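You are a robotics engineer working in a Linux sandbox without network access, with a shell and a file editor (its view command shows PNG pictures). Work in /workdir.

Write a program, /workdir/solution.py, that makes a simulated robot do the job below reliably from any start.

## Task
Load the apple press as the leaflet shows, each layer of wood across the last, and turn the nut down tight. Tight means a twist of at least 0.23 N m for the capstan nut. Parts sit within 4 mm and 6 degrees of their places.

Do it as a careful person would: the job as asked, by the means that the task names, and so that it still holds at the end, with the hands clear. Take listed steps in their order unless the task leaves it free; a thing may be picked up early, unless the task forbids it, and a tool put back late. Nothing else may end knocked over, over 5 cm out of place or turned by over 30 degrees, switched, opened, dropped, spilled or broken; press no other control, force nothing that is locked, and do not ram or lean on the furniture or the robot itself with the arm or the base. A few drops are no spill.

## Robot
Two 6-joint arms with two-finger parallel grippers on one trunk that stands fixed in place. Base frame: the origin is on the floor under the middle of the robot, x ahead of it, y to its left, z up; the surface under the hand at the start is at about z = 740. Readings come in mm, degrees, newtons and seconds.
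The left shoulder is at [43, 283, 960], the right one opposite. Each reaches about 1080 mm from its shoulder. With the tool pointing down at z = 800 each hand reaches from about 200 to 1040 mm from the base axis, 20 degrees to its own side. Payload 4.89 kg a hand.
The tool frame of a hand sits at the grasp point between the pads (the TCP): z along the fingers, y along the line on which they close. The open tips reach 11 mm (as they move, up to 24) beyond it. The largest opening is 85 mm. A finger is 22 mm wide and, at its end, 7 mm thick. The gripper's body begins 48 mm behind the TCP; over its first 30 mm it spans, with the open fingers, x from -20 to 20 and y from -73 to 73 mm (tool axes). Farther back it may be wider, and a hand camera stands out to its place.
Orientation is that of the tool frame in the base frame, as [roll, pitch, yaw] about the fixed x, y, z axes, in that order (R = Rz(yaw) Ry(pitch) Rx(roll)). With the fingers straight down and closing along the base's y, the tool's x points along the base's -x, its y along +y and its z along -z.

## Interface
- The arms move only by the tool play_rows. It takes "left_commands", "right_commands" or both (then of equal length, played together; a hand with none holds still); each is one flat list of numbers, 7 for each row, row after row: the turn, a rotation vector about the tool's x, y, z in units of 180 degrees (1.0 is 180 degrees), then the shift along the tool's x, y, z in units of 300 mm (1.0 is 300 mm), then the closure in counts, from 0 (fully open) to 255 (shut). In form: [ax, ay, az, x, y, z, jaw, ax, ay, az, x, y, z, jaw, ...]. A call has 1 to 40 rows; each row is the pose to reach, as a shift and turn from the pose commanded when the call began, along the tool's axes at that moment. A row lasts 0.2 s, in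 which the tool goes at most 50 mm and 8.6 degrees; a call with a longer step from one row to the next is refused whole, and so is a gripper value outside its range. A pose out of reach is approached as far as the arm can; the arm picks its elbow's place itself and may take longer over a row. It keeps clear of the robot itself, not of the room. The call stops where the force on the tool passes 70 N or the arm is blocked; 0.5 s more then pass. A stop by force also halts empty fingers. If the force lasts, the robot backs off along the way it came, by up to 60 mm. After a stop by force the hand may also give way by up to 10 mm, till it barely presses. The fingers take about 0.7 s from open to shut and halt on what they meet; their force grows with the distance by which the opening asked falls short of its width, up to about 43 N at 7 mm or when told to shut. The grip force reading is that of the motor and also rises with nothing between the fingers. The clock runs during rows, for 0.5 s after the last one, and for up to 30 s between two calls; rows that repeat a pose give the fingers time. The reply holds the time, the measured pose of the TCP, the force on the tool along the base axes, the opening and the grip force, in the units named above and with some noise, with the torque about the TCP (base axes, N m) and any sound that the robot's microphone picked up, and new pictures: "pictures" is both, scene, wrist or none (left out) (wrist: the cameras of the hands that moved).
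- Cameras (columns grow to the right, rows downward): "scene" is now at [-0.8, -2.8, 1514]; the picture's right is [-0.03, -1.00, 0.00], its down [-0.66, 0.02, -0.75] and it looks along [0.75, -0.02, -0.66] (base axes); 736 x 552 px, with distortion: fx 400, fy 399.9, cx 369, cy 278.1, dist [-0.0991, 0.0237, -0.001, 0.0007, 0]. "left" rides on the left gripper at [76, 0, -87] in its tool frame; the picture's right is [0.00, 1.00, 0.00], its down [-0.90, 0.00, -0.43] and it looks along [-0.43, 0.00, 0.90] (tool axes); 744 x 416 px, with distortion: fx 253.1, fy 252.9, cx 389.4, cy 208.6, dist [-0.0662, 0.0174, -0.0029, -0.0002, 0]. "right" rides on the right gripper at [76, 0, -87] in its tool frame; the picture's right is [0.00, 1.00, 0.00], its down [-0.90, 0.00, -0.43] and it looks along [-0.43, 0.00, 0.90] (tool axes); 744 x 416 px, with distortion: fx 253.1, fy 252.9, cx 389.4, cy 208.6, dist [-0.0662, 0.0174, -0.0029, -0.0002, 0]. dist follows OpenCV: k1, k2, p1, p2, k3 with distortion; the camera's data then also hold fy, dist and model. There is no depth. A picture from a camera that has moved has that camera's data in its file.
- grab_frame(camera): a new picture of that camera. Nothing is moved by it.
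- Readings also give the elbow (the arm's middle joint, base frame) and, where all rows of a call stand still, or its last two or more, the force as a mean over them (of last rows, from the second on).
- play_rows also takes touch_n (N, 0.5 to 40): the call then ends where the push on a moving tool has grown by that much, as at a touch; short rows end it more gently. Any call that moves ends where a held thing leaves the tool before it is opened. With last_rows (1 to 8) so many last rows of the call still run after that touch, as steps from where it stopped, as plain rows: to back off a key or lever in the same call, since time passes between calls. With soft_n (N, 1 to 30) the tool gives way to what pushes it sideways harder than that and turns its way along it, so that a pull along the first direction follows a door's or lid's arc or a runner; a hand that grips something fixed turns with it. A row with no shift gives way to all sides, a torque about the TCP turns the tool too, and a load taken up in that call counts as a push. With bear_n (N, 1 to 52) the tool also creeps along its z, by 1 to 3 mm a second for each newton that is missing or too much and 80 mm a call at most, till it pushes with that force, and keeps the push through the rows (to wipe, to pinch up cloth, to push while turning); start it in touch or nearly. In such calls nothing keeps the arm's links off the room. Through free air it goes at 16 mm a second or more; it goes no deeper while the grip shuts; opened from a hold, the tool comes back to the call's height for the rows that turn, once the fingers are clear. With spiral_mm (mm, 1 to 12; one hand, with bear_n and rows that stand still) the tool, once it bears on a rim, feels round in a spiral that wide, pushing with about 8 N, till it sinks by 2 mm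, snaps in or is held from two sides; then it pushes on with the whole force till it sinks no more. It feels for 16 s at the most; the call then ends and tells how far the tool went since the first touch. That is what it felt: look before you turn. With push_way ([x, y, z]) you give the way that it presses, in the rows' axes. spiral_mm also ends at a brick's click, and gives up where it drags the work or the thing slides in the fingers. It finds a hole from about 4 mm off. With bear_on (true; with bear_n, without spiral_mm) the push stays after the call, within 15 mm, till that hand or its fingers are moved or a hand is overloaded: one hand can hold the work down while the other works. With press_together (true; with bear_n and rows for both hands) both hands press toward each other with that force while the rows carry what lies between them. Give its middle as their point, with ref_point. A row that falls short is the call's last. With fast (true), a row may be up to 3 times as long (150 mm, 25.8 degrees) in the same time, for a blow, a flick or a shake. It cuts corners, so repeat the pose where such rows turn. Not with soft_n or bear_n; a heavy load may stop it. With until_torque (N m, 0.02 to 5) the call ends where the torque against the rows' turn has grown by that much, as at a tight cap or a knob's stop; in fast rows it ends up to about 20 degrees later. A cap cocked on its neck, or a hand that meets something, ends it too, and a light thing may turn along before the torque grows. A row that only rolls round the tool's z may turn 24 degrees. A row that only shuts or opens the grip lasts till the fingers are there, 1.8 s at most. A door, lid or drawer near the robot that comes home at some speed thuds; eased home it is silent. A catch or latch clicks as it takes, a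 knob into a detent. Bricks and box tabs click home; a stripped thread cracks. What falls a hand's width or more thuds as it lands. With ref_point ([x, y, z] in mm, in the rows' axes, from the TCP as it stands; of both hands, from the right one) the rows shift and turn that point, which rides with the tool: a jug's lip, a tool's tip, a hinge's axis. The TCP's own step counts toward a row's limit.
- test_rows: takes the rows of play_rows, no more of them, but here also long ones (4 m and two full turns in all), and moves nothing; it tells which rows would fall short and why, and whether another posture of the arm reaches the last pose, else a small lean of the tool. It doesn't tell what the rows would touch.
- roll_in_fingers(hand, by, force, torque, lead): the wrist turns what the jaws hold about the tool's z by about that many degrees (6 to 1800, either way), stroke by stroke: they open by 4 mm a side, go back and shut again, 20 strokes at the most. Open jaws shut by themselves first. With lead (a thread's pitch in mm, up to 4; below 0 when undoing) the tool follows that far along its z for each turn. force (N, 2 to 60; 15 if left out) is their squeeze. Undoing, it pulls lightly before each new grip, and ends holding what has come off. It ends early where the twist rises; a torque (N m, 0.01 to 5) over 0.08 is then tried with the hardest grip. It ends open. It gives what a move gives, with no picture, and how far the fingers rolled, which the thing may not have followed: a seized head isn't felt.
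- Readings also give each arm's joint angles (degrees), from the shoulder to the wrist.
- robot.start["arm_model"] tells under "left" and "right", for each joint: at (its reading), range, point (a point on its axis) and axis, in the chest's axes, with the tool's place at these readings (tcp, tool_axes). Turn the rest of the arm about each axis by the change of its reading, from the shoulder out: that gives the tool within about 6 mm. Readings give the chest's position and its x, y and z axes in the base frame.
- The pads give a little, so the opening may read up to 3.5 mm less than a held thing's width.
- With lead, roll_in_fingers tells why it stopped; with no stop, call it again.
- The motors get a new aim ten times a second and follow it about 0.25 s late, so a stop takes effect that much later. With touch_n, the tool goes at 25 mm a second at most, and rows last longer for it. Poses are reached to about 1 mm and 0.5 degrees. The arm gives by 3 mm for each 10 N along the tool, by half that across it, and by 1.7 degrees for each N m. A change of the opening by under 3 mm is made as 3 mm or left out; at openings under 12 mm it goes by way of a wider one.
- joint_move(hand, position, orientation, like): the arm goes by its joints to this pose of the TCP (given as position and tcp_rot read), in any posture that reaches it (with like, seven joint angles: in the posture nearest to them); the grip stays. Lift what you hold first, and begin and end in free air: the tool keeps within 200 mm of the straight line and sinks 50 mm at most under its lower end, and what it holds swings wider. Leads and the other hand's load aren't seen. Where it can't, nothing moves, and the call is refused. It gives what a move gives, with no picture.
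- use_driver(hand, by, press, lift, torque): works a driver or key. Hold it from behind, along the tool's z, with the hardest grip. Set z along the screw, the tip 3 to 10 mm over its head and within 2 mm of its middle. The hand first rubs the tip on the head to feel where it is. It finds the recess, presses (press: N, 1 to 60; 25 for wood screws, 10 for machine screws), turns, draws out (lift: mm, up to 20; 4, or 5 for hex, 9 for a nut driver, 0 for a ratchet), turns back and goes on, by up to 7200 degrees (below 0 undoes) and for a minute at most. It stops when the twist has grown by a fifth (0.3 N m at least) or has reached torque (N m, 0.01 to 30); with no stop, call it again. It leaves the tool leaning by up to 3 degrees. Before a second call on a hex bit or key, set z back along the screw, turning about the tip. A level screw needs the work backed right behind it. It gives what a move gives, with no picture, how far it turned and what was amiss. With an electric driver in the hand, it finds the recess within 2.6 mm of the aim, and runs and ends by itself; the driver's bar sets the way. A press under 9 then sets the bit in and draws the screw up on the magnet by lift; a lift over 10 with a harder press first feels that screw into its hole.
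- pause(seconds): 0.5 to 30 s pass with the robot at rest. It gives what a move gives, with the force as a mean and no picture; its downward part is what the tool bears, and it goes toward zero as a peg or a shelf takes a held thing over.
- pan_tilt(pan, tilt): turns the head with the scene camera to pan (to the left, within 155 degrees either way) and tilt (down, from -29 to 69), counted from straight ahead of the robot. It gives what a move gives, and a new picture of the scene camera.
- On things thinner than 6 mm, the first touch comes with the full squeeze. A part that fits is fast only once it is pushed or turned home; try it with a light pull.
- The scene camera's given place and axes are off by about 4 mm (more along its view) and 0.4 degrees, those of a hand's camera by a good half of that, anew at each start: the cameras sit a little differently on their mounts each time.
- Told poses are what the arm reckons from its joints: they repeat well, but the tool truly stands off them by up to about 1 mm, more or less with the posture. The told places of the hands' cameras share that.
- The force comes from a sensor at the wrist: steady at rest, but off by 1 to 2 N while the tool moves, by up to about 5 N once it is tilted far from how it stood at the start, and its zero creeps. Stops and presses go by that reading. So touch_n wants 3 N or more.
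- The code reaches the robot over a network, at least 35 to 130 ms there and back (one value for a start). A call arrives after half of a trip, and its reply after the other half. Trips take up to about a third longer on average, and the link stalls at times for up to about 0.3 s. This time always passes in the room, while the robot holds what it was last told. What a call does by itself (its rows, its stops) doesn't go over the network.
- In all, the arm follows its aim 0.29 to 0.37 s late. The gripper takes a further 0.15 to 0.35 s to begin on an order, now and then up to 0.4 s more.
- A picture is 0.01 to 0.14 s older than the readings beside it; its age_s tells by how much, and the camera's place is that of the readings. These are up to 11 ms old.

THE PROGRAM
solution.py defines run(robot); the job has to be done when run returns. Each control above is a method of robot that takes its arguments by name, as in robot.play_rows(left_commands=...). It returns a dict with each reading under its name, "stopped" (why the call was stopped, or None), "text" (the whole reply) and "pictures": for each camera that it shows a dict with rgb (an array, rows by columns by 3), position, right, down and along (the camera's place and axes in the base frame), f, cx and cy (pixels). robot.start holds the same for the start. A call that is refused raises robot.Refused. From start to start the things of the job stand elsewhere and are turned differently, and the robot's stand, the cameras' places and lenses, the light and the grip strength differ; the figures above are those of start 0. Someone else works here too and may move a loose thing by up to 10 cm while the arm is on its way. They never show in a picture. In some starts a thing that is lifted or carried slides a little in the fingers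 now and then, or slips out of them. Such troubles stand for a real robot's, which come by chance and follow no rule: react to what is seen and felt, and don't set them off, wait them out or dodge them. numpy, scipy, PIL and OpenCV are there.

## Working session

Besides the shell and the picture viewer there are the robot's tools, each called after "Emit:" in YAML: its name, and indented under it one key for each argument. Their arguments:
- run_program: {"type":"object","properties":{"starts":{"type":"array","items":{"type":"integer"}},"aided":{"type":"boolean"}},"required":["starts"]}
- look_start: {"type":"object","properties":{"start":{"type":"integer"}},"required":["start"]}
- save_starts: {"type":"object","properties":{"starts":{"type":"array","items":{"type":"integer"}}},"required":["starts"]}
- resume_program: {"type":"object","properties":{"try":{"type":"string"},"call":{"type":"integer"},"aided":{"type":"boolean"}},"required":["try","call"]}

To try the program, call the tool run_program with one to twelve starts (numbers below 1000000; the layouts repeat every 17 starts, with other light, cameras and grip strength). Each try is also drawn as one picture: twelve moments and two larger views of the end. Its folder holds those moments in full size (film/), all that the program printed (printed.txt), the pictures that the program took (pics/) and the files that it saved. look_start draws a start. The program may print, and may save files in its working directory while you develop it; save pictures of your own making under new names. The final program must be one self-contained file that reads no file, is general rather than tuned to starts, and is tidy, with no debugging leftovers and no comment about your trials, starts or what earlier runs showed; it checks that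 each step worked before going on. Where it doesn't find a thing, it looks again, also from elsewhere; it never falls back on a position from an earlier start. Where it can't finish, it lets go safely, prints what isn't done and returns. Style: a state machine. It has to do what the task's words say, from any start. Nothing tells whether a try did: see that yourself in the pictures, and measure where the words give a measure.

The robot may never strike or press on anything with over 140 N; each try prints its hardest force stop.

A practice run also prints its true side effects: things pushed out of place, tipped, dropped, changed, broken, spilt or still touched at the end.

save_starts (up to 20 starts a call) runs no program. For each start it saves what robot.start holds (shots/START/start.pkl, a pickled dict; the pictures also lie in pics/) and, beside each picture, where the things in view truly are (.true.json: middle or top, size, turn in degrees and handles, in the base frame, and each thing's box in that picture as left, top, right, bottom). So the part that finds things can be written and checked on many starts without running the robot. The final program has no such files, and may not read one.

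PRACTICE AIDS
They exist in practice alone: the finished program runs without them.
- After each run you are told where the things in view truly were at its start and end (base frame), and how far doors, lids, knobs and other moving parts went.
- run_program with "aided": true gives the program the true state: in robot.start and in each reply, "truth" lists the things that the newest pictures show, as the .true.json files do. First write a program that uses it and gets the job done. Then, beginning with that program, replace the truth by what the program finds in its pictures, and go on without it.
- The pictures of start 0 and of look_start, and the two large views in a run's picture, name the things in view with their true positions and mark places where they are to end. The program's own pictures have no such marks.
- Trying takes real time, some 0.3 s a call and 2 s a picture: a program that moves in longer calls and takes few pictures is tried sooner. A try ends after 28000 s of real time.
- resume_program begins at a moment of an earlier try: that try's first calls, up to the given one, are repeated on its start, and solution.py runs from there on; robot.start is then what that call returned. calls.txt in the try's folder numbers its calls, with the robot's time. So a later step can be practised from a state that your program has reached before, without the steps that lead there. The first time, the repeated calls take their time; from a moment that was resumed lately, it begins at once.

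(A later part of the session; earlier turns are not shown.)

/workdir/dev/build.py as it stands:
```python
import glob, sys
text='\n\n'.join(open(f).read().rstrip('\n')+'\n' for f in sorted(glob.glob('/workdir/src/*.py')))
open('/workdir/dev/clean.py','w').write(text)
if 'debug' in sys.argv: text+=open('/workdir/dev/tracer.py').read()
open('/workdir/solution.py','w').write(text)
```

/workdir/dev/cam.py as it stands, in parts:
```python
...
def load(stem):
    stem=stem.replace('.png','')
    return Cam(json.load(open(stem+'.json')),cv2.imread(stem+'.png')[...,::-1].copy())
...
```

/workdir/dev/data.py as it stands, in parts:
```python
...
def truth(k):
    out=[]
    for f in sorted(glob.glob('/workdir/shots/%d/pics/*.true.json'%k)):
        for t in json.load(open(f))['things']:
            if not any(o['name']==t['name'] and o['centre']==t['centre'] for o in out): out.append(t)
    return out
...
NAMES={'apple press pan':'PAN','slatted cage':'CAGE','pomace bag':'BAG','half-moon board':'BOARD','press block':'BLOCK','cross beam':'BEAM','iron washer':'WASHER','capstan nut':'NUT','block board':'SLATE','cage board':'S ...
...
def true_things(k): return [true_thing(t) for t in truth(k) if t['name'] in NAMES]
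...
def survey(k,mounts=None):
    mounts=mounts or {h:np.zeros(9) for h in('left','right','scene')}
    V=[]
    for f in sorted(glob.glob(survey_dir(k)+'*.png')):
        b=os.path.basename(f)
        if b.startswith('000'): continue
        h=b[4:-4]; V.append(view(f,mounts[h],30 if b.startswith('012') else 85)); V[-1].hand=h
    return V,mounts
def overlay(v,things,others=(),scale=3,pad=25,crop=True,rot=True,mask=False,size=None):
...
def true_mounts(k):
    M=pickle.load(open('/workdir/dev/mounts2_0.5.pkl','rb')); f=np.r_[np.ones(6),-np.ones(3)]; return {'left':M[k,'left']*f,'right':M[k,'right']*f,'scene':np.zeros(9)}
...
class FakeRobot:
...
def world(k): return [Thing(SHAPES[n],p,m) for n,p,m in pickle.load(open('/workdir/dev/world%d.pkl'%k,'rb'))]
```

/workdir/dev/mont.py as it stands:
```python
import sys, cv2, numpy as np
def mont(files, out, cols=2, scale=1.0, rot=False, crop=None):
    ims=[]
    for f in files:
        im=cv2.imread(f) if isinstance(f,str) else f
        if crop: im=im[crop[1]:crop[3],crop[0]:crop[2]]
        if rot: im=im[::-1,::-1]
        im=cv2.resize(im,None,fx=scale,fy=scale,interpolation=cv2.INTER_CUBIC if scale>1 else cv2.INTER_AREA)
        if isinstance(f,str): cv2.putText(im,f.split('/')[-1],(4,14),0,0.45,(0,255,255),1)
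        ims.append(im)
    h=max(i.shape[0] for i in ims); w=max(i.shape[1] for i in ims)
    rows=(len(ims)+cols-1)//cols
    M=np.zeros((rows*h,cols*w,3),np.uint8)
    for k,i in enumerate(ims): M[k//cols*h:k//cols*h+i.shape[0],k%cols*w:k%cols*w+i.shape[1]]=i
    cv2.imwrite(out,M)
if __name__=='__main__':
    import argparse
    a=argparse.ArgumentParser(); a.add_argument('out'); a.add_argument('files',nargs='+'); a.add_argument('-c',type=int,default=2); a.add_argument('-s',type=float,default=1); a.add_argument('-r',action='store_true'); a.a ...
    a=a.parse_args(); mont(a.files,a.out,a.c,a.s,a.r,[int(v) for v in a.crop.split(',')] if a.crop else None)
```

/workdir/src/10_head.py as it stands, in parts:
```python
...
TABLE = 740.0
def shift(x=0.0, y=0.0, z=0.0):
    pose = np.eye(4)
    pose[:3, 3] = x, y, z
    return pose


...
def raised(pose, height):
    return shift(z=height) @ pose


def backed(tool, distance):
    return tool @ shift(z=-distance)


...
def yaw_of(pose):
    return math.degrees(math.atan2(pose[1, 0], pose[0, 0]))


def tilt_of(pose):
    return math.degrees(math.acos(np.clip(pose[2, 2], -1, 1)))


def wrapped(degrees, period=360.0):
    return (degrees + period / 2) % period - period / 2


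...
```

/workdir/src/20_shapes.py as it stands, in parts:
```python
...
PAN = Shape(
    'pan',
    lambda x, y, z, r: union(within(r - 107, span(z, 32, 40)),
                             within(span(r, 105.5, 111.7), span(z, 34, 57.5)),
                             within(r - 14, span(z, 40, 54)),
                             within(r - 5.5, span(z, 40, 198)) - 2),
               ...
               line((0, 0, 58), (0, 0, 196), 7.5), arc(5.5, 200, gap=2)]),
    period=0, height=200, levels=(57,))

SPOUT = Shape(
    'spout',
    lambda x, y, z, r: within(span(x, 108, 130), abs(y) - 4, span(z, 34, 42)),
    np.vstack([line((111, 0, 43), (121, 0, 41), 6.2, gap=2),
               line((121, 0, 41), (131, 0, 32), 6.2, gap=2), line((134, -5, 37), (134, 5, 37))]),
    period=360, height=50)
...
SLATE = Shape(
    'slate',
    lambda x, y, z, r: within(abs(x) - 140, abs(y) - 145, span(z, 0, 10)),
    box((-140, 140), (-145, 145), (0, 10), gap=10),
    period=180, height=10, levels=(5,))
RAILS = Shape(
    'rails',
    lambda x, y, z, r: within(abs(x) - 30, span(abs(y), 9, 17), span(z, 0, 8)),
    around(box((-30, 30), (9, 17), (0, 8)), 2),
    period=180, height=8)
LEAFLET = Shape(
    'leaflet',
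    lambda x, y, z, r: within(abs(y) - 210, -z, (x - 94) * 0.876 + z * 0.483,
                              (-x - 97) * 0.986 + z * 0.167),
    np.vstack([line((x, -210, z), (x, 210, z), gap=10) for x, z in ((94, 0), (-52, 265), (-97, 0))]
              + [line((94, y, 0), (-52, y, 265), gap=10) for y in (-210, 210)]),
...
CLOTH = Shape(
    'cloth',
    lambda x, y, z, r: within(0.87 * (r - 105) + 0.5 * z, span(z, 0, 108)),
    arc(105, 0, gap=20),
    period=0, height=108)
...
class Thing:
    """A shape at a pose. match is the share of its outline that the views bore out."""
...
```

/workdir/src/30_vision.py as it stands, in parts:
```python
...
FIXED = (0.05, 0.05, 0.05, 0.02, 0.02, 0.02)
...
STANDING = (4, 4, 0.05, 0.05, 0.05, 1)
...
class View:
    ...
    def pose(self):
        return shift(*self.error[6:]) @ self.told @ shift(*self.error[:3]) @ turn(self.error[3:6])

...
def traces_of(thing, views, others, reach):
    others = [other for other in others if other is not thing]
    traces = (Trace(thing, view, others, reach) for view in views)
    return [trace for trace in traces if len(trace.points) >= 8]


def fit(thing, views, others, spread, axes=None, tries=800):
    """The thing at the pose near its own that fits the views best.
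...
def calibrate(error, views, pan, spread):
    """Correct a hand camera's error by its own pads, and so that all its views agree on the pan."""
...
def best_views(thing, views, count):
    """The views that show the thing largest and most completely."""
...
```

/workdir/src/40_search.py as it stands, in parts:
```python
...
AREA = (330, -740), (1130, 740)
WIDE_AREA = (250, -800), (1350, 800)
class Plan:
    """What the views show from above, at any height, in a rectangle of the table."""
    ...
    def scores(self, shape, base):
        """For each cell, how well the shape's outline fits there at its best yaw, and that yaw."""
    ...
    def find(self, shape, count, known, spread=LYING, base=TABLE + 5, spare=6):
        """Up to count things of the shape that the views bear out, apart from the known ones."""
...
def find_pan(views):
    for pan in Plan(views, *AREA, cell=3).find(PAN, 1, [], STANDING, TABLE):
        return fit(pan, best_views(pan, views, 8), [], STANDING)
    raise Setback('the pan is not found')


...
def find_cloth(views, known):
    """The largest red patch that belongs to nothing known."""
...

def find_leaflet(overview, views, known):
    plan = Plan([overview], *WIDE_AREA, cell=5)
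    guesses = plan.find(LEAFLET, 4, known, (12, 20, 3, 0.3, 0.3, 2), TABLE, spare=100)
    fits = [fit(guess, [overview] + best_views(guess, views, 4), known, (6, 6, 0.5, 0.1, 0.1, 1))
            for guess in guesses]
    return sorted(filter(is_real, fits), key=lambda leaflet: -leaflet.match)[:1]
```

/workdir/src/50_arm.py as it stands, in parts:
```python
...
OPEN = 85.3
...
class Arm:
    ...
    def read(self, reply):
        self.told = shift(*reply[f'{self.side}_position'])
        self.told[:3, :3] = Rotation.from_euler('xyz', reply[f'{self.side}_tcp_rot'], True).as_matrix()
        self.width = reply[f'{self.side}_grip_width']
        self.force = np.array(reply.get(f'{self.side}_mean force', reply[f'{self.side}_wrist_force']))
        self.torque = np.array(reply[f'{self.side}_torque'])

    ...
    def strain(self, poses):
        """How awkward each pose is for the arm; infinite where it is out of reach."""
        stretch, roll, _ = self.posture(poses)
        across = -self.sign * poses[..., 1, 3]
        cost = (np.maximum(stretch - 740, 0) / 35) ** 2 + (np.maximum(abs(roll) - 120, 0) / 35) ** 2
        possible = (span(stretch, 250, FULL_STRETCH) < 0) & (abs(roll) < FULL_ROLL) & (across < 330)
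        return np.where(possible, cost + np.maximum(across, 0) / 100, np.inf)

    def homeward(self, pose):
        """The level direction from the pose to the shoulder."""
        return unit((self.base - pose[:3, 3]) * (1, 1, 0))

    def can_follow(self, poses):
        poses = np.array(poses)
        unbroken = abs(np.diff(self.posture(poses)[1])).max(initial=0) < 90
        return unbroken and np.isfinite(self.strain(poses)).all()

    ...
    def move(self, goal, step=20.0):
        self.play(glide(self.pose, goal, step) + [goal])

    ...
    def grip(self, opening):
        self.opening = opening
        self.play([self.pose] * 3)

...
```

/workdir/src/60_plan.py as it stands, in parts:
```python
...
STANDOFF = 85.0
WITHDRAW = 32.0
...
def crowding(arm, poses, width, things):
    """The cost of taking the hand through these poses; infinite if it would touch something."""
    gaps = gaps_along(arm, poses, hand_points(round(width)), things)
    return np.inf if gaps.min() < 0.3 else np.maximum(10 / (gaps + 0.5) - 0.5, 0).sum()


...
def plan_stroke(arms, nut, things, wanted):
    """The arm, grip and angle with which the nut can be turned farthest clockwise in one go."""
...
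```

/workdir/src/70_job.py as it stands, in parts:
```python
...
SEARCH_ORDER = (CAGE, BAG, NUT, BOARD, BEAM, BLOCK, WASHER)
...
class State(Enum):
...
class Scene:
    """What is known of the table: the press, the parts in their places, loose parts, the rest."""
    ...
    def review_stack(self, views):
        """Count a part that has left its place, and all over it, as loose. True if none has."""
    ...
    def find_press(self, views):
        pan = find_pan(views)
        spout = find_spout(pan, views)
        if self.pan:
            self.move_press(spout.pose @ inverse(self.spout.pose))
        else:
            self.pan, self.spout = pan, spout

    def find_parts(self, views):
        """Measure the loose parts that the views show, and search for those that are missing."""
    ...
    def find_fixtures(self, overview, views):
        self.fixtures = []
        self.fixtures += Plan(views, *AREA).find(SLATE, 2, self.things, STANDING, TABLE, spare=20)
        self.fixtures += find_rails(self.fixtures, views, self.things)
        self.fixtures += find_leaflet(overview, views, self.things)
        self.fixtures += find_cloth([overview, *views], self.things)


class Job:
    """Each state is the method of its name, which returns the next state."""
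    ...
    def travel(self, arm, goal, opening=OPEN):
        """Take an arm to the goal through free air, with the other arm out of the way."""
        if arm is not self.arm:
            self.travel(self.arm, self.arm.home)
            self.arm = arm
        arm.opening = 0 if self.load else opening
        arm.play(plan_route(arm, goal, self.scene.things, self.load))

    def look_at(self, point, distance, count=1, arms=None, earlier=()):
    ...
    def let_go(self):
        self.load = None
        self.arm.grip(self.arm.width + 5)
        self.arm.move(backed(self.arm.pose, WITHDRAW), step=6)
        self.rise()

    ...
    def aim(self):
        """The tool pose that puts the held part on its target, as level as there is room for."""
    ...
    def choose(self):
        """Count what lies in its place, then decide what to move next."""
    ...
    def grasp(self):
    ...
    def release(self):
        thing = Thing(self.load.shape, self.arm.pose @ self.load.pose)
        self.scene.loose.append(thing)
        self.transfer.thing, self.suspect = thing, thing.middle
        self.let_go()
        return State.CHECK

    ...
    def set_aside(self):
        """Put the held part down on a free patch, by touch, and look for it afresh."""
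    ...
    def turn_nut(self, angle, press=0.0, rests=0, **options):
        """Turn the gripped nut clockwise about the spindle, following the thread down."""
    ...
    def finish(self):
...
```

```bash
cd /workdir && python3 dev/build.py && cat > dev/survtest.py <<'EOF'
import sys,time; sys.path.insert(0,'/workdir/dev')
from data import *
for k in map(int,sys.argv[1:]):
    t0=time.process_time()
    V,M=survey(k)
    print(k,[ (os.path.basename(v.name)) for v in V] if k==0 else '')
    over=[v for v in V if v.hand=='scene'][-1]
    views=[v for v in V if v.hand!='scene' and not os.path.basename(v.name).startswith('012')]
    sc=Scene()
    pan=find_pan(views)
    for h,sp in zip(('left','right'),(STANDING,FIXED)):
        calibrate(M[h],[v for v in views if v.hand==h],pan,sp)
    sc.find_press(views); sc.review_stack(views); sc.find_parts(views); sc.find_fixtures(over,views)
    T=true_things(k); out=[]
    tp=[t for t in T if t.shape is PAN][0]
    out.append('pan %s sp %.1f m%.2f'%(np.round((sc.pan.pose-tp.pose)[:3,3],1),wrapped(yaw_of(sc.spout.pose)-yaw_of(tp.pose)),sc.spout.match))
    worst=0
    for t in T:
        if t.shape is PAN: continue
        c=[x for x in sc.things if x.shape is t.shape]
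        if not c: out.append('MISSING '+t.shape.name); continue
        x=min(c,key=lambda x:np.linalg.norm(x.middle-t.middle)); e=np.linalg.norm(x.middle-t.middle)
        if e>2.5: out.append('%s err %.1f m%.2f'%(t.shape.name,e,x.match))
    out.append(str([t.shape.name[:4] for t in sc.fixtures]))
    out.append('minm %.2f'%min(t.match for t in sc.loose))
    print(k,'; '.join(out),'cpu',round(time.process_time()-t0),flush=True)
    pickle.dump([(t.shape.name,t.pose,t.match) for t in sc.things],open('/workdir/dev/world%d.pkl'%k,'wb'))
EOF
cat > dev/plantest.py <<'EOF'
import sys,time,io,contextlib; sys.path.insert(0,'/workdir/dev')
from data import *
def job_for(k):
    r=FakeRobot(k); J=Job(r); W=world(k); s=J.scene
    s.pan=W[0]; s.spout=[t for t in W if t.shape is SPOUT][0]
    s.loose=[t for t in W if t.shape in SEARCH_ORDER]; s.fixtures=[t for t in W if t.shape in(SLATE,RAILS,LEAFLET,CLOTH)]
    for a in J.arms: a.told=a.home.copy()
    def play(a):
        def f(poses,**o):
            poses=list(poses)
            if poses:
                if not a.can_follow(poses): J.notes.append('UNREACH')
                a.told=poses[-1].copy(); J.rows+=len(poses)
            a.width=J.transfer.grip.width if (a.opening==0 and J.transfer) else a.opening
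            return False
        return f
    for a in J.arms: a.play=play(a); a.look=lambda:None
    J.notes=[]; J.rows=0
    return J
if __name__=='__main__':
  for k in map(int,sys.argv[1:]):
    J=job_for(k); s=J.scene; out=J.notes; t0=time.time()
    try:
      with contextlib.redirect_stdout(io.StringIO()):
        while J.choose() is State.APPROACH:
            p=J.transfer; g=p.grip; sh=p.thing.shape; arm=p.arm
            out.append('%s%s:%s%.0f(%.0f,%.0f%s)'%('VIA' if J.place is None else '',sh.name[:4],p.arm.side[0],p.cost,180-tilt_of(g.pose),g.opening-g.width,',a%d'%g.askew if g.askew else ''))
            hover=backed(p.thing.pose@g.pose,STANDOFF)
            if np.isfinite(arm.strain(hover)) and crowding(arm,[hover],OPEN,s.things)<1: J.travel(arm,hover)
            else: J.look_at(p.thing.middle,220,arms=[arm])
            J.feel_for_ground=lambda *a:None
            J.grasp()
            if J.place is None:
                J.put_down=lambda:(J.arm.move(raised(J.arm.pose,-50)),J.let_go())
                J.set_aside(); continue
            hv=J.hover()
            J.travel(arm,shift(*(J.load.shape.radius+30)*arm.homeward(hv))@hv)
            arm.move(hv); arm.move(J.aim()); J.release()
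            J.look_at(s.pan.middle+60*Z,230,arms=[arm])
        n=0; tot=0
        while tot<2160 and n<40:
            nut=J.nut
            arm,g,an=plan_stroke(J.arms,nut,s.things,335)
            J.travel(arm,backed(nut.pose@g.pose,WITHDRAW+4),g.opening); arm.move(nut.pose@g.pose); arm.grip(0)
            J.turn_nut(an); J.let_go(); tot+=an; n+=1
        out.append('strokes %d'%n)
        J.tight=True; J.finish()
    except Setback as e: out.append('SETBACK '+str(e))
    print(k,' '.join(out),'rows',J.rows,round(time.time()-t0),flush=True)
EOF
export OMP_NUM_THREADS=1 OPENBLAS_NUM_THREADS=1
(python3 dev/survtest.py 0 1 2 3 4 5 6 7 8 > w/s1.txt 2>&1 &) ; timeout 560 python3 dev/survtest.py 9 10 11 12 13 14 15 16 > w/s2.txt 2>&1; cat w/s1.txt w/s2.txt
```

```text
0 ['003_scene.png', '004_left.png', '004_right.png', '005_left.png', '005_right.png', '006_left.png', '006_right.png', '008_left.png', '008_right.png', '009_left.png', '009_right.png', '010_left.png', '010_right.png', '012_left.png', '012_right.png']
0 pan [-1.   0.1  0. ] sp 0.3 m0.67; nut err 2.9 m0.65; ['slat', 'slat', 'rail', 'leaf', 'clot']; minm 0.64 cpu 13
1 
1 pan [ 1.2  0.4 -0.1] sp -1.0 m0.80; ['slat', 'slat', 'rail', 'leaf', 'clot']; minm 0.62 cpu 13
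2 
2 pan [-0.3 -0.4 -0.1] sp 0.3 m0.75; ['slat', 'slat', 'rail', 'leaf', 'clot']; minm 0.61 cpu 12
3 
3 pan [-0.1  0.2  0. ] sp 0.5 m0.76; ['slat', 'slat', 'rail', 'leaf', 'clot']; minm 0.60 cpu 14
4 
4 pan [ 0.   0.7 -0.1] sp -0.6 m0.67; leaflet err 2.6 m0.63; ['slat', 'slat', 'rail', 'leaf', 'clot']; minm 0.60 cpu 14
5 
5 pan [1.1 0.8 0. ] sp -1.0 m0.67; ['slat', 'slat', 'rail', 'leaf', 'clot']; minm 0.63 cpu 13
9 
9 pan [0.8 0.5 0. ] sp 0.3 m0.69; ['slat', 'slat', 'rail', 'leaf', 'clot']; minm 0.59 cpu 14
10 
10 pan [0.1 0.2 0. ] sp 0.3 m0.72; nut err 2.6 m0.65; leaflet err 827.5 m0.72; ['slat', 'slat', 'rail', 'leaf', 'clot']; minm 0.60 cpu 13
11 
11 pan [ 0.9  0.5 -0. ] sp -0.1 m0.70; leaflet err 2.5 m0.64; ['slat', 'slat', 'rail', 'leaf', 'clot']; minm 0.58 cpu 13
12 
12 pan [ 0.2 -0.2  0. ] sp 0.3 m0.71; ['slat', 'slat', 'rail', 'leaf', 'clot']; minm 0.60 cpu 13
13 
13 pan [-1. -1. -0.] sp 0.6 m0.65; ['slat', 'slat', 'rail', 'leaf', 'clot']; minm 0.55 cpu 13
14 
14 pan [ 0.8 -0.3 -0. ] sp -0.4 m0.77; ['slat', 'slat', 'rail', 'leaf', 'clot']; minm 0.65 cpu 13
15 
Traceback (most recent call last):
  File "/workdir/dev/survtest.py", line 10, in <module>
    pan=find_pan(views)
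  File "/workdir/dev/clean.py", line 652, in find_pan
    raise Setback('the pan is not found')
clean.Setback: the pan is not found
```

```bash
cd /workdir && sleep 45; tail -8 w/s1.txt; export OMP_NUM_THREADS=1 OPENBLAS_NUM_THREADS=1; cat > w/t1.py <<'EOF'
import sys; sys.path.insert(0,'/workdir/dev')
from data import *
for k in (15,6,13,16,0):
    V,M=survey(k)
    views=[v for v in V if v.hand!='scene' and not os.path.basename(v.name).startswith('012')]
    tp=[t for t in true_things(k) if t.shape is PAN][0]
    print(k,'true',tp.pose[:3,3].round(1), true_mounts(k)['left'].round(2), true_mounts(k)['right'].round(2))
    P=Plan(views,*AREA,cell=3); best,y=P.scores(PAN,TABLE); c=np.unravel_index(best.argmax(),best.shape); print(P.cells[c],best.max())
    g=Thing(PAN,shift(*P.cells[c],TABLE))
    for n in (1,2,3,8):
        f=fit(g,best_views(g,views,n),[],STANDING); print(n,f.pose[:3,3].round(1),round(f.match,2),[os.path.basename(v.name) for v in f.views])
print([ (t['name'],t['centre'],t['yaw']) for t in truth(10) if 'leaf' in t['name']])
print([ (t.pose[:3,3].round(),yaw_of(t.pose)) for t in world(10) if t.shape is LEAFLET])
EOF
python3 w/t1.py
```

```text
5 
5 pan [1.1 0.8 0. ] sp -1.0 m0.67; ['slat', 'slat', 'rail', 'leaf', 'clot']; minm 0.63 cpu 13
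6 
6 pan [-0.6 -0.7  0.1] sp -0.4 m0.70; ['slat', 'slat', 'rail', 'leaf', 'clot']; minm 0.65 cpu 13
7 
7 pan [-0.6 -0.5 -0. ] sp 0.5 m0.69; leaflet err 4.4 m0.56; ['slat', 'slat', 'rail', 'leaf', 'clot']; minm 0.63 cpu 13
8 
8 pan [0.7 0.5 0. ] sp -0.1 m0.69; ['slat', 'slat', 'rail', 'leaf', 'clot']; minm 0.61 cpu 13
15 true [837. -22. 740.] [ 1.47  2.48 -3.14 -0.26  0.03 -0.22  0.99 -0.75  0.91] [-0.35  0.26  1.44 -0.04 -0.16  0.02 -1.88  1.15 -1.24]
[831 -20] 0.5500407364536503
1 [833.4 -20.4 740. ] 0.51 ['010_left.png']
2 [836.5 -20.8 740. ] 0.47 ['010_left.png', '010_right.png']
3 [830.8 -17.5 740. ] 0.43 ['010_left.png', '010_right.png', '008_left.png']
8 [831.3 -18.1 739.9] 0.42 ['010_left.png', '010_right.png', '008_left.png', '008_right.png', '009_left.png', '006_left.png', '006_right.png', '005_left.png']
6 true [855. -30. 740.] [-1.93 -0.65  4.57 -0.14  0.18  0.08 -0.22  0.5   0.17] [ 0.02 -1.39  0.63 -0.05 -0.16 -0.05  0.79 -1.53 -1.24]
[852 -29] 0.573929051913667
1 [852.7 -31.5 740. ] 0.54 ['010_left.png']
2 [855.2 -25.5 740. ] 0.55 ['010_left.png', '010_right.png']
3 [852.9 -31.1 740.1] 0.49 ['010_left.png', '010_right.png', '008_left.png']
8 [853.4 -31.1 740.1] 0.52 ['010_left.png', '010_right.png', '008_left.png', '009_left.png', '008_right.png', '006_left.png', '005_left.png', '006_right.png']
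13 true [834. -29. 740.] [-0.99 -0.32  1.6  -0.   -0.09  0.1   0.77  0.42  0.5 ] [ 1.11  0.62 -3.93 -0.17  0.09  0.06 -1.57  0.24 -0.01]
[831 -38] 0.5277132026559808
1 [832.9 -28.9 740. ] 0.69 ['010_left.png']
2 [835.2 -33.2 740. ] 0.48 ['010_left.png', '010_right.png']
3 [833.7 -29.6 740. ] 0.52 ['010_left.png', '010_right.png', '008_left.png']
8 [834.8 -33.4 739.9] 0.46 ['010_left.png', '010_right.png', '008_left.png', '008_right.png', '006_right.png', '006_left.png', '009_left.png', '009_right.png']
16 true [809. -79. 740.] [-1.91 -0.01 -0.37  0.01 -0.06 -0.16  0.7   0.15  1.15] [-0.79 -1.3  -2.87  0.12 -0.08  0.07 -0.62 -1.07 -1.32]
[807 -74] 0.5683012881128955
1 [812.6 -76.6 740. ] 0.77 ['010_right.png']
2 [807.3 -74.8 740. ] 0.53 ['010_right.png', '010_left.png']
3 [807.2 -75.3 740. ] 0.59 ['010_right.png', '010_left.png', '006_left.png']
8 [812.2 -76.6 740. ] 0.6 ['010_right.png', '010_left.png', '006_left.png', '008_right.png', '006_right.png', '008_left.png', '005_right.png', '009_right.png']
0 true [729. -40. 740.] [ 0.95  0.63 -4.37  0.04  0.28 -0.17  0.13 -0.23 -0.05] [-1.44  2.37  3.65 -0.06 -0.12  0.01 -0.67  1.84 -1.05]
[726 -41] 0.562211063705063
1 [726.7 -37.8 740. ] 0.68 ['006_right.png']
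2 [726.6 -38.2 740. ] 0.59 ['006_right.png', '006_left.png']
3 [725.7 -38.4 740. ] 0.59 ['006_right.png', '006_left.png', '010_right.png']
8 [726.4 -38.2 740.1] 0.56 ['006_right.png', '006_left.png', '010_right.png', '010_left.png', '008_left.png', '008_right.png', '004_left.png', '004_right.png']
[('apple press leaflet', [470.0, 415.0, 873.0], 90.0)]
[(array([1292.,  321.,  744.]), 0.21899493962519917)]
```

```bash
cd /workdir && grep "have" runs/015_start10/log.txt | head -20; python3 - <<'EOF'
import sys; sys.path.insert(0,'/workdir/dev')
from data import *
print([ (t['name'],t['centre'],t['yaw'],t['size']) for t in truth(10) if t['name'] not in NAMES or 'leaf' in t['name']])
V,M=survey(10)
over=[v for v in V if v.hand=='scene'][-1]
W=world(10)
im=overlay(over,[t for t in W if t.shape is LEAFLET]+[t for t in true_things(10) if t.shape is LEAFLET],crop=False,scale=1.3)
cv2.imwrite('w/a.png',im)
for k in range(17): print(k,[ (t['centre'],t['yaw']) for t in truth(k) if 'leaf' in t['name']])
EOF
```

```text
   have pan m0.74 [740.4, 29.8, 739.8] yaw -0.1 tilt 0.0
   have spout m0.82 [740.4, 29.8, 739.8] yaw -44.9 tilt 0.0
   have slate m0.68 [769.6, 320.1, 739.8] yaw 90.0 tilt 0.0
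   have slate m0.64 [770.3, -260.2, 739.8] yaw 90.1 tilt 0.0
   have rails m0.70 [859.3, 389.8, 749.9] yaw 179.9 tilt 0.0
   have leaflet m0.64 [472.5, 414.9, 741.2] yaw -0.0 tilt 0.4
   have cloth m0.00 [487.0, 64.0, 740.0] yaw 0.0 tilt 0.0
   have cage m0.65 [650.4, -374.7, 747.5] yaw -0.2 tilt 5.5
   have bag m0.66 [847.3, -189.1, 748.9] yaw 30.0 tilt 0.6
   have bag m0.64 [694.1, 390.4, 750.1] yaw 30.3 tilt 0.6
   have nut m0.61 [881.7, 297.3, 750.6] yaw 47.4 tilt 2.2
   have half-moon board m0.72 [622.0, -187.3, 749.5] yaw -40.1 tilt 0.6
   have half-moon board m0.59 [927.6, -331.2, 749.7] yaw 179.6 tilt 7.0
   have beam m0.72 [794.2, 278.4, 749.4] yaw 89.4 tilt 2.0
   have block m0.82 [713.6, 199.8, 749.1] yaw 3.5 tilt 2.7
   have block m0.78 [634.3, 282.6, 749.7] yaw 173.7 tilt 0.9
   have washer m0.76 [828.7, 443.3, 750.1] yaw 0.0 tilt 1.3Traceback (most recent call last):
  File "<stdin>", line 3, in <module>
KeyError: 'yaw'
```

View /workdir/w/a.png

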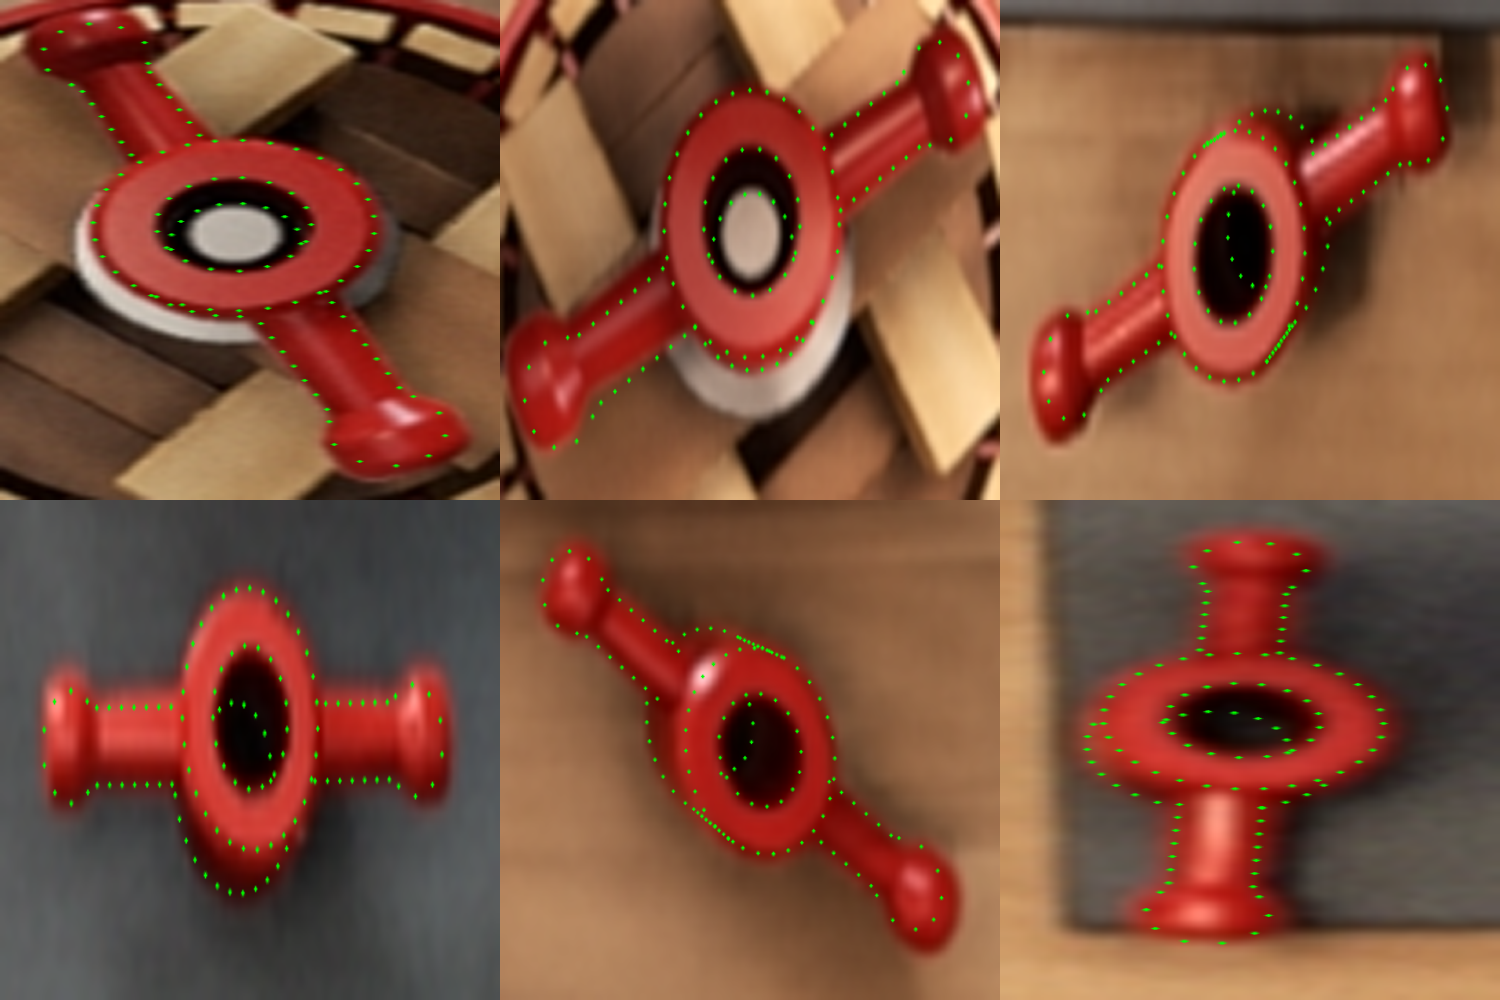

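```bash
cd /workdir && python3 - <<'EOF'
import sys; sys.path.insert(0,'/workdir/dev')
from data import *
V,M=survey(10)
over=[v for v in V if v.hand=='scene'][-1]
W=world(10)
im=overlay(over,[t for t in W if t.shape is LEAFLET]+[t for t in true_things(10) if t.shape is LEAFLET],crop=False,scale=1.3)
cv2.imwrite('w/a.png',im)
for k in range(17): print(k,[ (t['centre'],t['yaw']) for t in truth(k) if 'leaf' in t['name']])
views=[v for v in V if v.hand!='scene' and not os.path.basename(v.name).startswith('012')]
known=[t for t in W if t.shape not in (LEAFLET,CLOTH)]
plan = Plan([over], *WIDE_AREA, cell=5)
guesses = plan.find(LEAFLET, 4, known, (12, 20, 3, 0.3, 0.3, 2), TABLE, spare=100)
for g in guesses:
    f=fit(g, [over] + best_views(g, views, 4), known, (6, 6, 0.5, 0.1, 0.1, 1))
    print(g.pose[:3,3].round(),round(yaw_of(g.pose)),round(g.match,2),round(f.match,2),len(f.views),[len(t.points) for t in traces_of(f,f.views,known,2)])
EOF
```

```text
0 []
1 []
2 []
3 []
4 [([930.0, -410.0, 873.0], -90.0)]
5 []
6 []
7 [([1000.0, -468.0, 873.0], -87.0)]
8 []
9 []
10 [([470.0, 415.0, 873.0], 90.0)]
11 [([956.0, -459.0, 873.0], -91.0)]
12 []
13 []
14 []
15 []
16 []
[473. 412. 739.] 0 0.88 0.62 5 [94, 127, 123, 62, 52]
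[1300.  -27.  740.] 180 0.62 0.46 5 [144, 55, 55, 45, 70]
[1295.  130.  745.] 0 0.62 0.61 4 [85, 36, 42, 54]
[1296.  322.  743.] 1 0.61 0.72 4 [114, 35, 42, 26]
```

View /workdir/w/a.png

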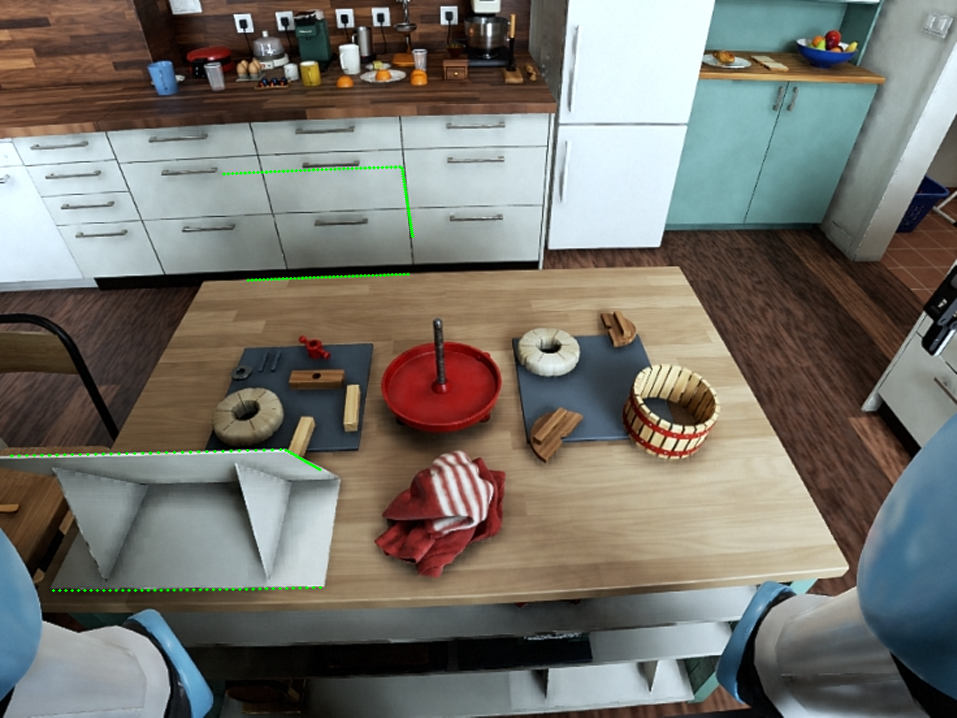

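```bash
cd /workdir && python3 - <<'EOF'
import re
p='src/20_shapes.py'; s=open(p).read()
s=s.replace("period=0, height=200, levels=(57,))","period=0, height=200, levels=(57,), least=0.35)")
open(p,'w').write(s)
EOF
python3 dev/build.py; export OMP_NUM_THREADS=1 OPENBLAS_NUM_THREADS=1; python3 dev/survtest.py 15 16; python3 - <<'EOF'
import sys; sys.path.insert(0,'/workdir/dev')
from data import *
for k in range(17):
    V,M=survey(k,true_mounts(k))
    over=[v for v in V if v.hand=='scene'][-1]
    W=world(k)
    views=[v for v in V if v.hand!='scene' and not os.path.basename(v.name).startswith('012')]
    known=[t for t in W if t.shape not in (LEAFLET,CLOTH)]
    plan = Plan([over], *WIDE_AREA, cell=5)
    guesses = plan.find(LEAFLET, 4, known, (12, 20, 3, 0.3, 0.3, 2), TABLE, spare=100)
    o=[]
    for g in guesses:
        f=fit(g, [over] + best_views(g, views, 4), known, (6, 6, 0.5, 0.1, 0.1, 1))
        o.append('%s %d %.2f %.2f n%d'%((f.pose-W[0].pose)[:2,3].round(),round(yaw_of(g.pose)),g.match,f.match,sum(len(t.points) for t in traces_of(f,f.views,known,2))))
    print(k,W[0].pose[:2,3].round(),' | '.join(o))
EOF
```

```text
15 
15 pan [-1.8  1.6 -0. ] sp -0.4 m0.66; half-moon board err 2.8 m0.72; half-moon board err 2.7 m0.68; block err 2.6 m0.73; nut err 2.9 m0.62; ['slat', 'slat', 'rail', 'leaf', 'clot']; minm 0.59 cpu 14
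16 
16 pan [-0.3  0.6  0. ] sp -0.4 m0.73; ['slat', 'slat', 'rail', 'leaf', 'clot']; minm 0.61 cpu 14
0 [728. -40.] [ 281. -343.] -178 0.84 0.72 n490 | [-343.  197.] 0 0.57 0.39 n296
1 [814. -37.] [ 264. -364.] 178 0.75 0.59 n481 | [481. 406.] 1 0.68 0.62 n248 | [-420.   75.] 0 0.62 0.24 n303 | [-373.  -56.] 0 0.57 0.23 n384
2 [ 773. -162.] [ 256. -380.] 179 0.80 0.59 n488 | [-235.  699.] 90 0.66 0.77 n281 | [-251.  507.] 90 0.65 0.44 n331 | [467. 459.] 1 0.58 0.51 n307
3 [781. -94.] [ 286. -360.] 178 0.82 0.66 n456 | [-381.  165.] 0 0.66 0.24 n305 | [510. 433.] 0 0.63 0.71 n222 | [-346. -150.] 0 0.60 0.28 n377
4 [602. -35.] [ 327. -375.] 179 0.79 0.61 n520 | [-328.   88.] 180 0.47 0.32 n228 | [ 424. -764.] -91 0.45 0.27 n268
5 [757. -65.] [ 309. -380.] 177 0.81 0.65 n394 | [-354.   92.] 0 0.65 0.21 n478 | [532. 420.] 0 0.61 0.50 n193 | [-309.   86.] 0 0.56 0.33 n519
6 [854. -31.] [ 279. -348.] 179 0.84 0.60 n458 | [-356.   53.] -1 0.72 0.32 n559 | [-547.  187.] 0 0.68 0.46 n272 | [-424.  -84.] 0 0.56 0.25 n366
7 [716. -69.] [ 282. -400.] -177 0.75 0.55 n448 | [-331.  -74.] -1 0.56 0.30 n297 | [-331.   93.] 0 0.55 0.31 n297 | [-330.  301.] 0 0.53 0.29 n292
8 [781. -79.] [ 299. -386.] 179 0.78 0.60 n465 | [-327.   70.] 0 0.67 0.23 n385 | [530. 426.] -1 0.60 0.48 n245 | [-64. 712.] -90 0.50 0.45 n354
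9 [ 693. -133.] [ 405. -388.] 179 0.72 0.39 n471 | [-233.   70.] 0 0.70 0.20 n388 | [-90. 720.] 90 0.66 0.46 n272 | [622. 420.] 1 0.60 0.53 n213
10 [740.  30.] [-267.  385.] 0 0.88 0.64 n415 | [553. -59.] 180 0.62 0.46 n368 | [548. 102.] 0 0.62 0.61 n219 | [550. 291.] 1 0.61 0.70 n218
11 [652. -74.] [ 302. -385.] 179 0.80 0.64 n513 | [-307.   -6.] 0 0.57 0.23 n268 | [539. -11.] -179 0.49 0.41 n435
12 [791. -64.] [ 278. -388.] -180 0.81 0.56 n496 | [-349.   87.] -1 0.67 0.26 n378 | [499. 408.] -1 0.64 0.65 n246 | [-393.  -79.] -1 0.62 0.25 n303
13 [833. -30.] [ 291. -386.] 177 0.86 0.68 n457 | [513. 410.] 1 0.72 0.77 n195 | [-334. -174.] 0 0.71 0.34 n579 | [-334.  319.] 0 0.67 0.28 n524
14 [771.  27.] [ 258. -392.] 180 0.83 0.72 n493 | [-386. -201.] 0 0.67 0.32 n302 | [-191.  708.] 90 0.66 0.76 n149 | [ 16. 742.] 90 0.50 0.46 n224
15 [835. -20.] [ 286. -383.] 179 0.80 0.67 n463 | [-338. -182.] 0 0.71 0.32 n584 | [-336.  297.] 0 0.68 0.28 n531 | [511. 395.] 1 0.67 0.64 n195
16 [809. -78.] [ 272. -371.] -180 0.78 0.60 n446 | [-404.  106.] 0 0.69 0.25 n309 | [482. 424.] 1 0.67 0.56 n245 | [-373.   48.] 0 0.61 0.25 n387
```

```bash
cd /workdir && python3 - <<'EOF'
p='src/40_search.py'; s=open(p).read()
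old=s[s.index("def find_leaflet"):]
new='''def find_leaflet(overview, views, known):
    """The leaflet's stand: the guess of which the greatest length of outline is borne out."""
    def length(leaflet):
        traces = traces_of(leaflet, leaflet.views, known, 1)
        return leaflet.match * sum(len(trace.points) for trace in traces)
    plan = Plan([overview], *WIDE_AREA, cell=5)
    guesses = plan.find(LEAFLET, 4, known, (12, 20, 3, 0.3, 0.3, 2), TABLE, spare=100)
    fits = [fit(guess, [overview] + best_views(guess, views, 4), known, (6, 6, 0.5, 0.1, 0.1, 1))
            for guess in guesses]
    return sorted(fits, key=length)[-1:]
'''
open(p,'w').write(s.replace(old,new))
EOF
python3 dev/build.py; export OMP_NUM_THREADS=1 OPENBLAS_NUM_THREADS=1; python3 - <<'EOF'
import sys; sys.path.insert(0,'/workdir/dev')
from data import *
ims=[]
for k in range(17):
    V,M=survey(k,true_mounts(k))
    over=[v for v in V if v.hand=='scene'][-1]
    W=world(k)
    views=[v for v in V if v.hand!='scene' and not os.path.basename(v.name).startswith('012')]
    known=[t for t in W if t.shape not in (LEAFLET,CLOTH)]
    L=find_leaflet(over,views,known)
    C=find_cloth([over,*views],known+L)
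    W=known+L+C
    pickle.dump([(t.shape.name,t.pose,t.match) for t in W],open('/workdir/dev/world%d.pkl'%k,'wb'))
    print(k,(L[0].pose-W[0].pose)[:2,3].round(),round(L[0].match,2),[(c.pose-W[0].pose)[:2,3].round() for c in C])
    if k in (9,2,13,14): ims.append(overlay(over,L+C,crop=False,scale=1))
cv2.imwrite('w/a.png',np.vstack([np.hstack(ims[:2]),np.hstack(ims[2:])]))
EOF
```

```text
0 [ 281. -343.] 0.72 [array([281., -37.])]
1 [ 264. -364.] 0.59 [array([243., -46.])]
2 [ 256. -380.] 0.59 [array([230., -23.])]
3 [ 286. -360.] 0.66 [array([276., -34.])]
4 [ 327. -375.] 0.61 [array([299.,   6.])]
5 [ 309. -380.] 0.65 [array([291., -66.])]
6 [ 279. -348.] 0.6 [array([242.,   2.])]
7 [ 282. -400.] 0.55 [array([293., -59.])]
8 [ 299. -386.] 0.6 [array([279., -49.])]
9 [ 405. -388.] 0.39 [array([364., -46.])]
10 [-267.  385.] 0.64 [array([-265.,   25.])]
11 [ 302. -385.] 0.64 [array([306., -54.])]
12 [ 278. -388.] 0.56 [array([266., -64.])]
13 [ 291. -386.] 0.68 [array([275., -59.])]
14 [ 258. -392.] 0.72 [array([238., -59.])]
15 [ 286. -383.] 0.67 [array([273., -63.])]
16 [ 272. -371.] 0.6 [array([248., -50.])]
```

View /workdir/w/a.png

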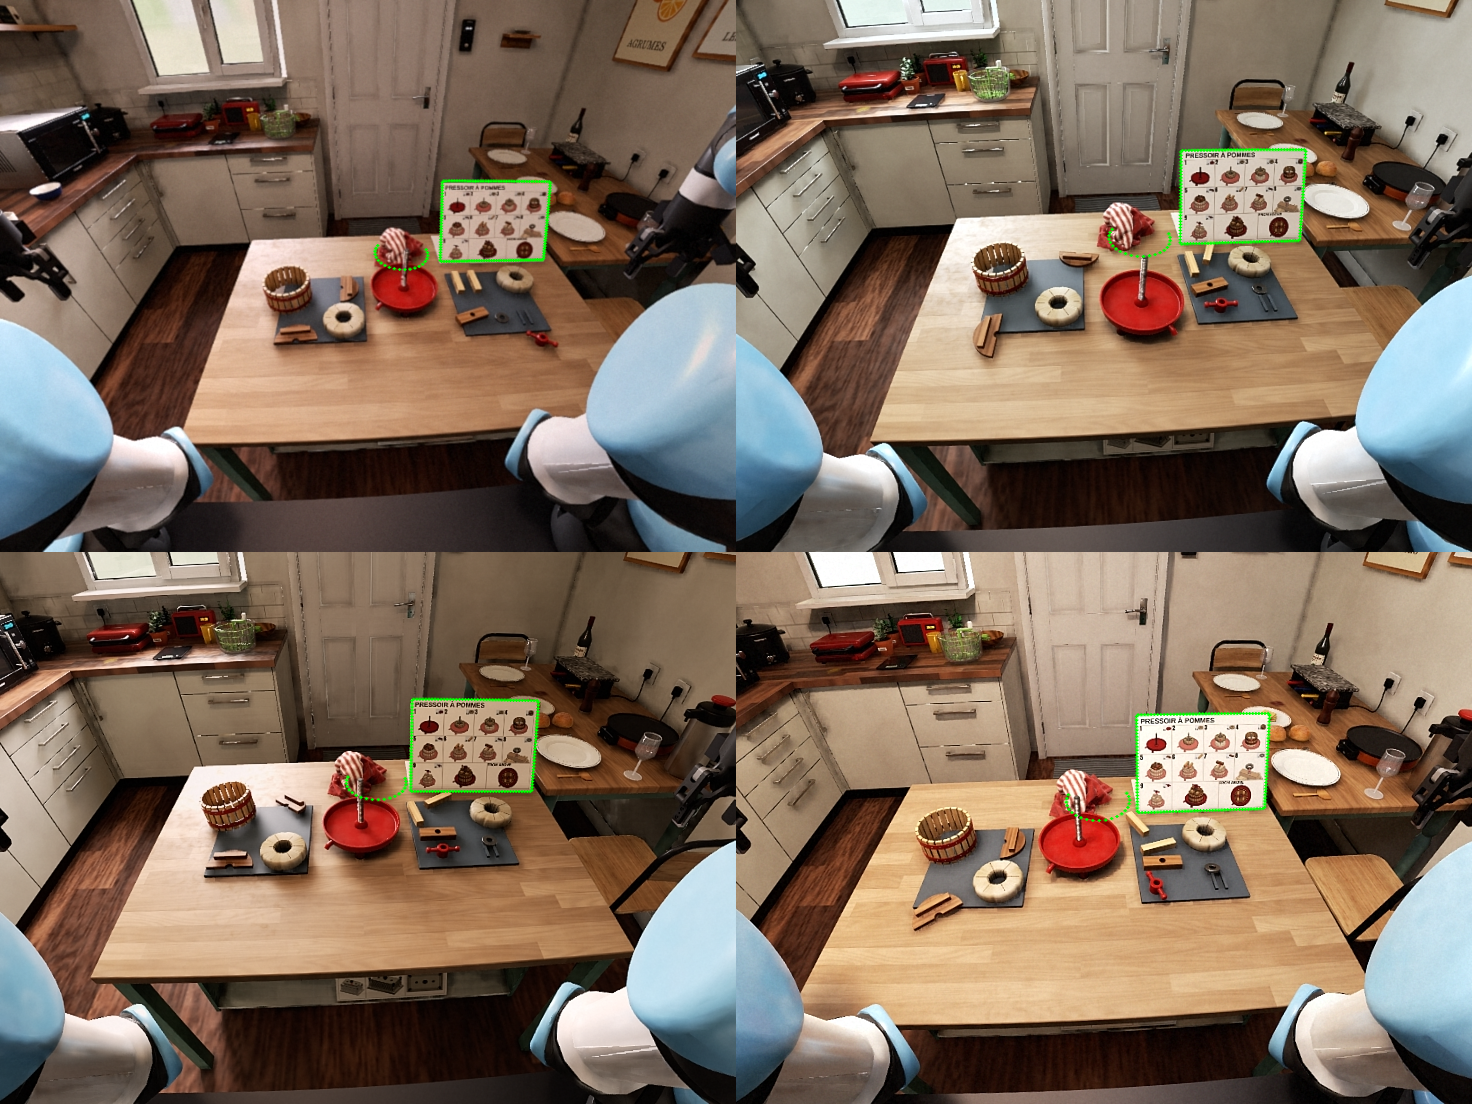

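```bash
cd /workdir && export OMP_NUM_THREADS=1 OPENBLAS_NUM_THREADS=1
(python3 dev/plantest.py 0 1 2 3 4 5 6 7 8 > w/s1.txt 2>&1 &) ; timeout 560 python3 dev/plantest.py 9 10 11 12 13 14 15 16 > w/s2.txt 2>&1; sleep 20; cat w/s1.txt w/s2.txt
```

```text
Traceback (most recent call last):
  File "/workdir/dev/plantest.py", line 42, in <module>
    nut=J.nut
        ^^^^^
  File "/workdir/dev/clean.py", line 1581, in nut
    return self.scene.stack[PLACES[-1]]
           ~~~~~~~~~~~~~~~~^^^^^^^^^^^^
KeyError: Place(layer=8, shape=Shape(name='nut', solid=<function <lambda> at 0x7fadba6ebec0>, edges=array([[ 8.10952807e+00,  1.51593352e+00,  0.00000000e+00, ...,
         9.82973100e-01,  0.00000000e+00,  0.00000000e+00],
       [ 7.01429137e+00,  4.34306534e+00,  0.00000000e+00, ...,
         8.50217136e-01,  0.00000000e+00,  0.00000000e+00],
       [ 4.97173575e+00,  6.58364213e+00,  0.00000000e+00, ...,
         6.02634636e-01,  0.00000000e+00,  0.00000000e+00],
       ...,
       [-4.00000000e+01,  4.89858720e-15,  1.65000000e+01, ...,
        -9.51056516e-01,  0.00000000e+00, -7.30000000e+00],
       [-4.00000000e+01,  4.89858720e-15,  1.65000000e+01, ...,
        -5.87785252e-01,  0.00000000e+00,  7.30000000e+00],
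       [-4.00000000e+01,  4.89858720e-15,  1.65000000e+01, ...,
        -5.87785252e-01,  0.00000000e+00, -7.30000000e+00]],
      shape=(162, 7)), period=180, height=30, levels=(22,), least=0.45), pose=array([[  1.,   0.,   0.,   0.],
       [  0.,   1.,   0.,   0.],
       [  0.,   0.,   1., 193.],
       [  0.,   0.,   0.,   1.]]))
Traceback (most recent call last):
  File "/workdir/dev/plantest.py", line 42, in <module>
    nut=J.nut
        ^^^^^
  File "/workdir/dev/clean.py", line 1581, in nut
    return self.scene.stack[PLACES[-1]]
           ~~~~~~~~~~~~~~~~^^^^^^^^^^^^
KeyError: Place(layer=8, shape=Shape(name='nut', solid=<function <lambda> at 0x7fbfb101fec0>, edges=array([[ 8.10952807e+00,  1.51593352e+00,  0.00000000e+00, ...,
         9.82973100e-01,  0.00000000e+00,  0.00000000e+00],
       [ 7.01429137e+00,  4.34306534e+00,  0.00000000e+00, ...,
         8.50217136e-01,  0.00000000e+00,  0.00000000e+00],
       [ 4.97173575e+00,  6.58364213e+00,  0.00000000e+00, ...,
         6.02634636e-01,  0.00000000e+00,  0.00000000e+00],
       ...,
       [-4.00000000e+01,  4.89858720e-15,  1.65000000e+01, ...,
        -9.51056516e-01,  0.00000000e+00, -7.30000000e+00],
       [-4.00000000e+01,  4.89858720e-15,  1.65000000e+01, ...,
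        -5.87785252e-01,  0.00000000e+00,  7.30000000e+00],
       [-4.00000000e+01,  4.89858720e-15,  1.65000000e+01, ...,
        -5.87785252e-01,  0.00000000e+00, -7.30000000e+00]],
      shape=(162, 7)), period=180, height=30, levels=(22,), least=0.45), pose=array([[  1.,   0.,   0.,   0.],
       [  0.,   1.,   0.,   0.],
       [  0.,   0.,   1., 193.],
       [  0.,   0.,   0.,   1.]]))
```

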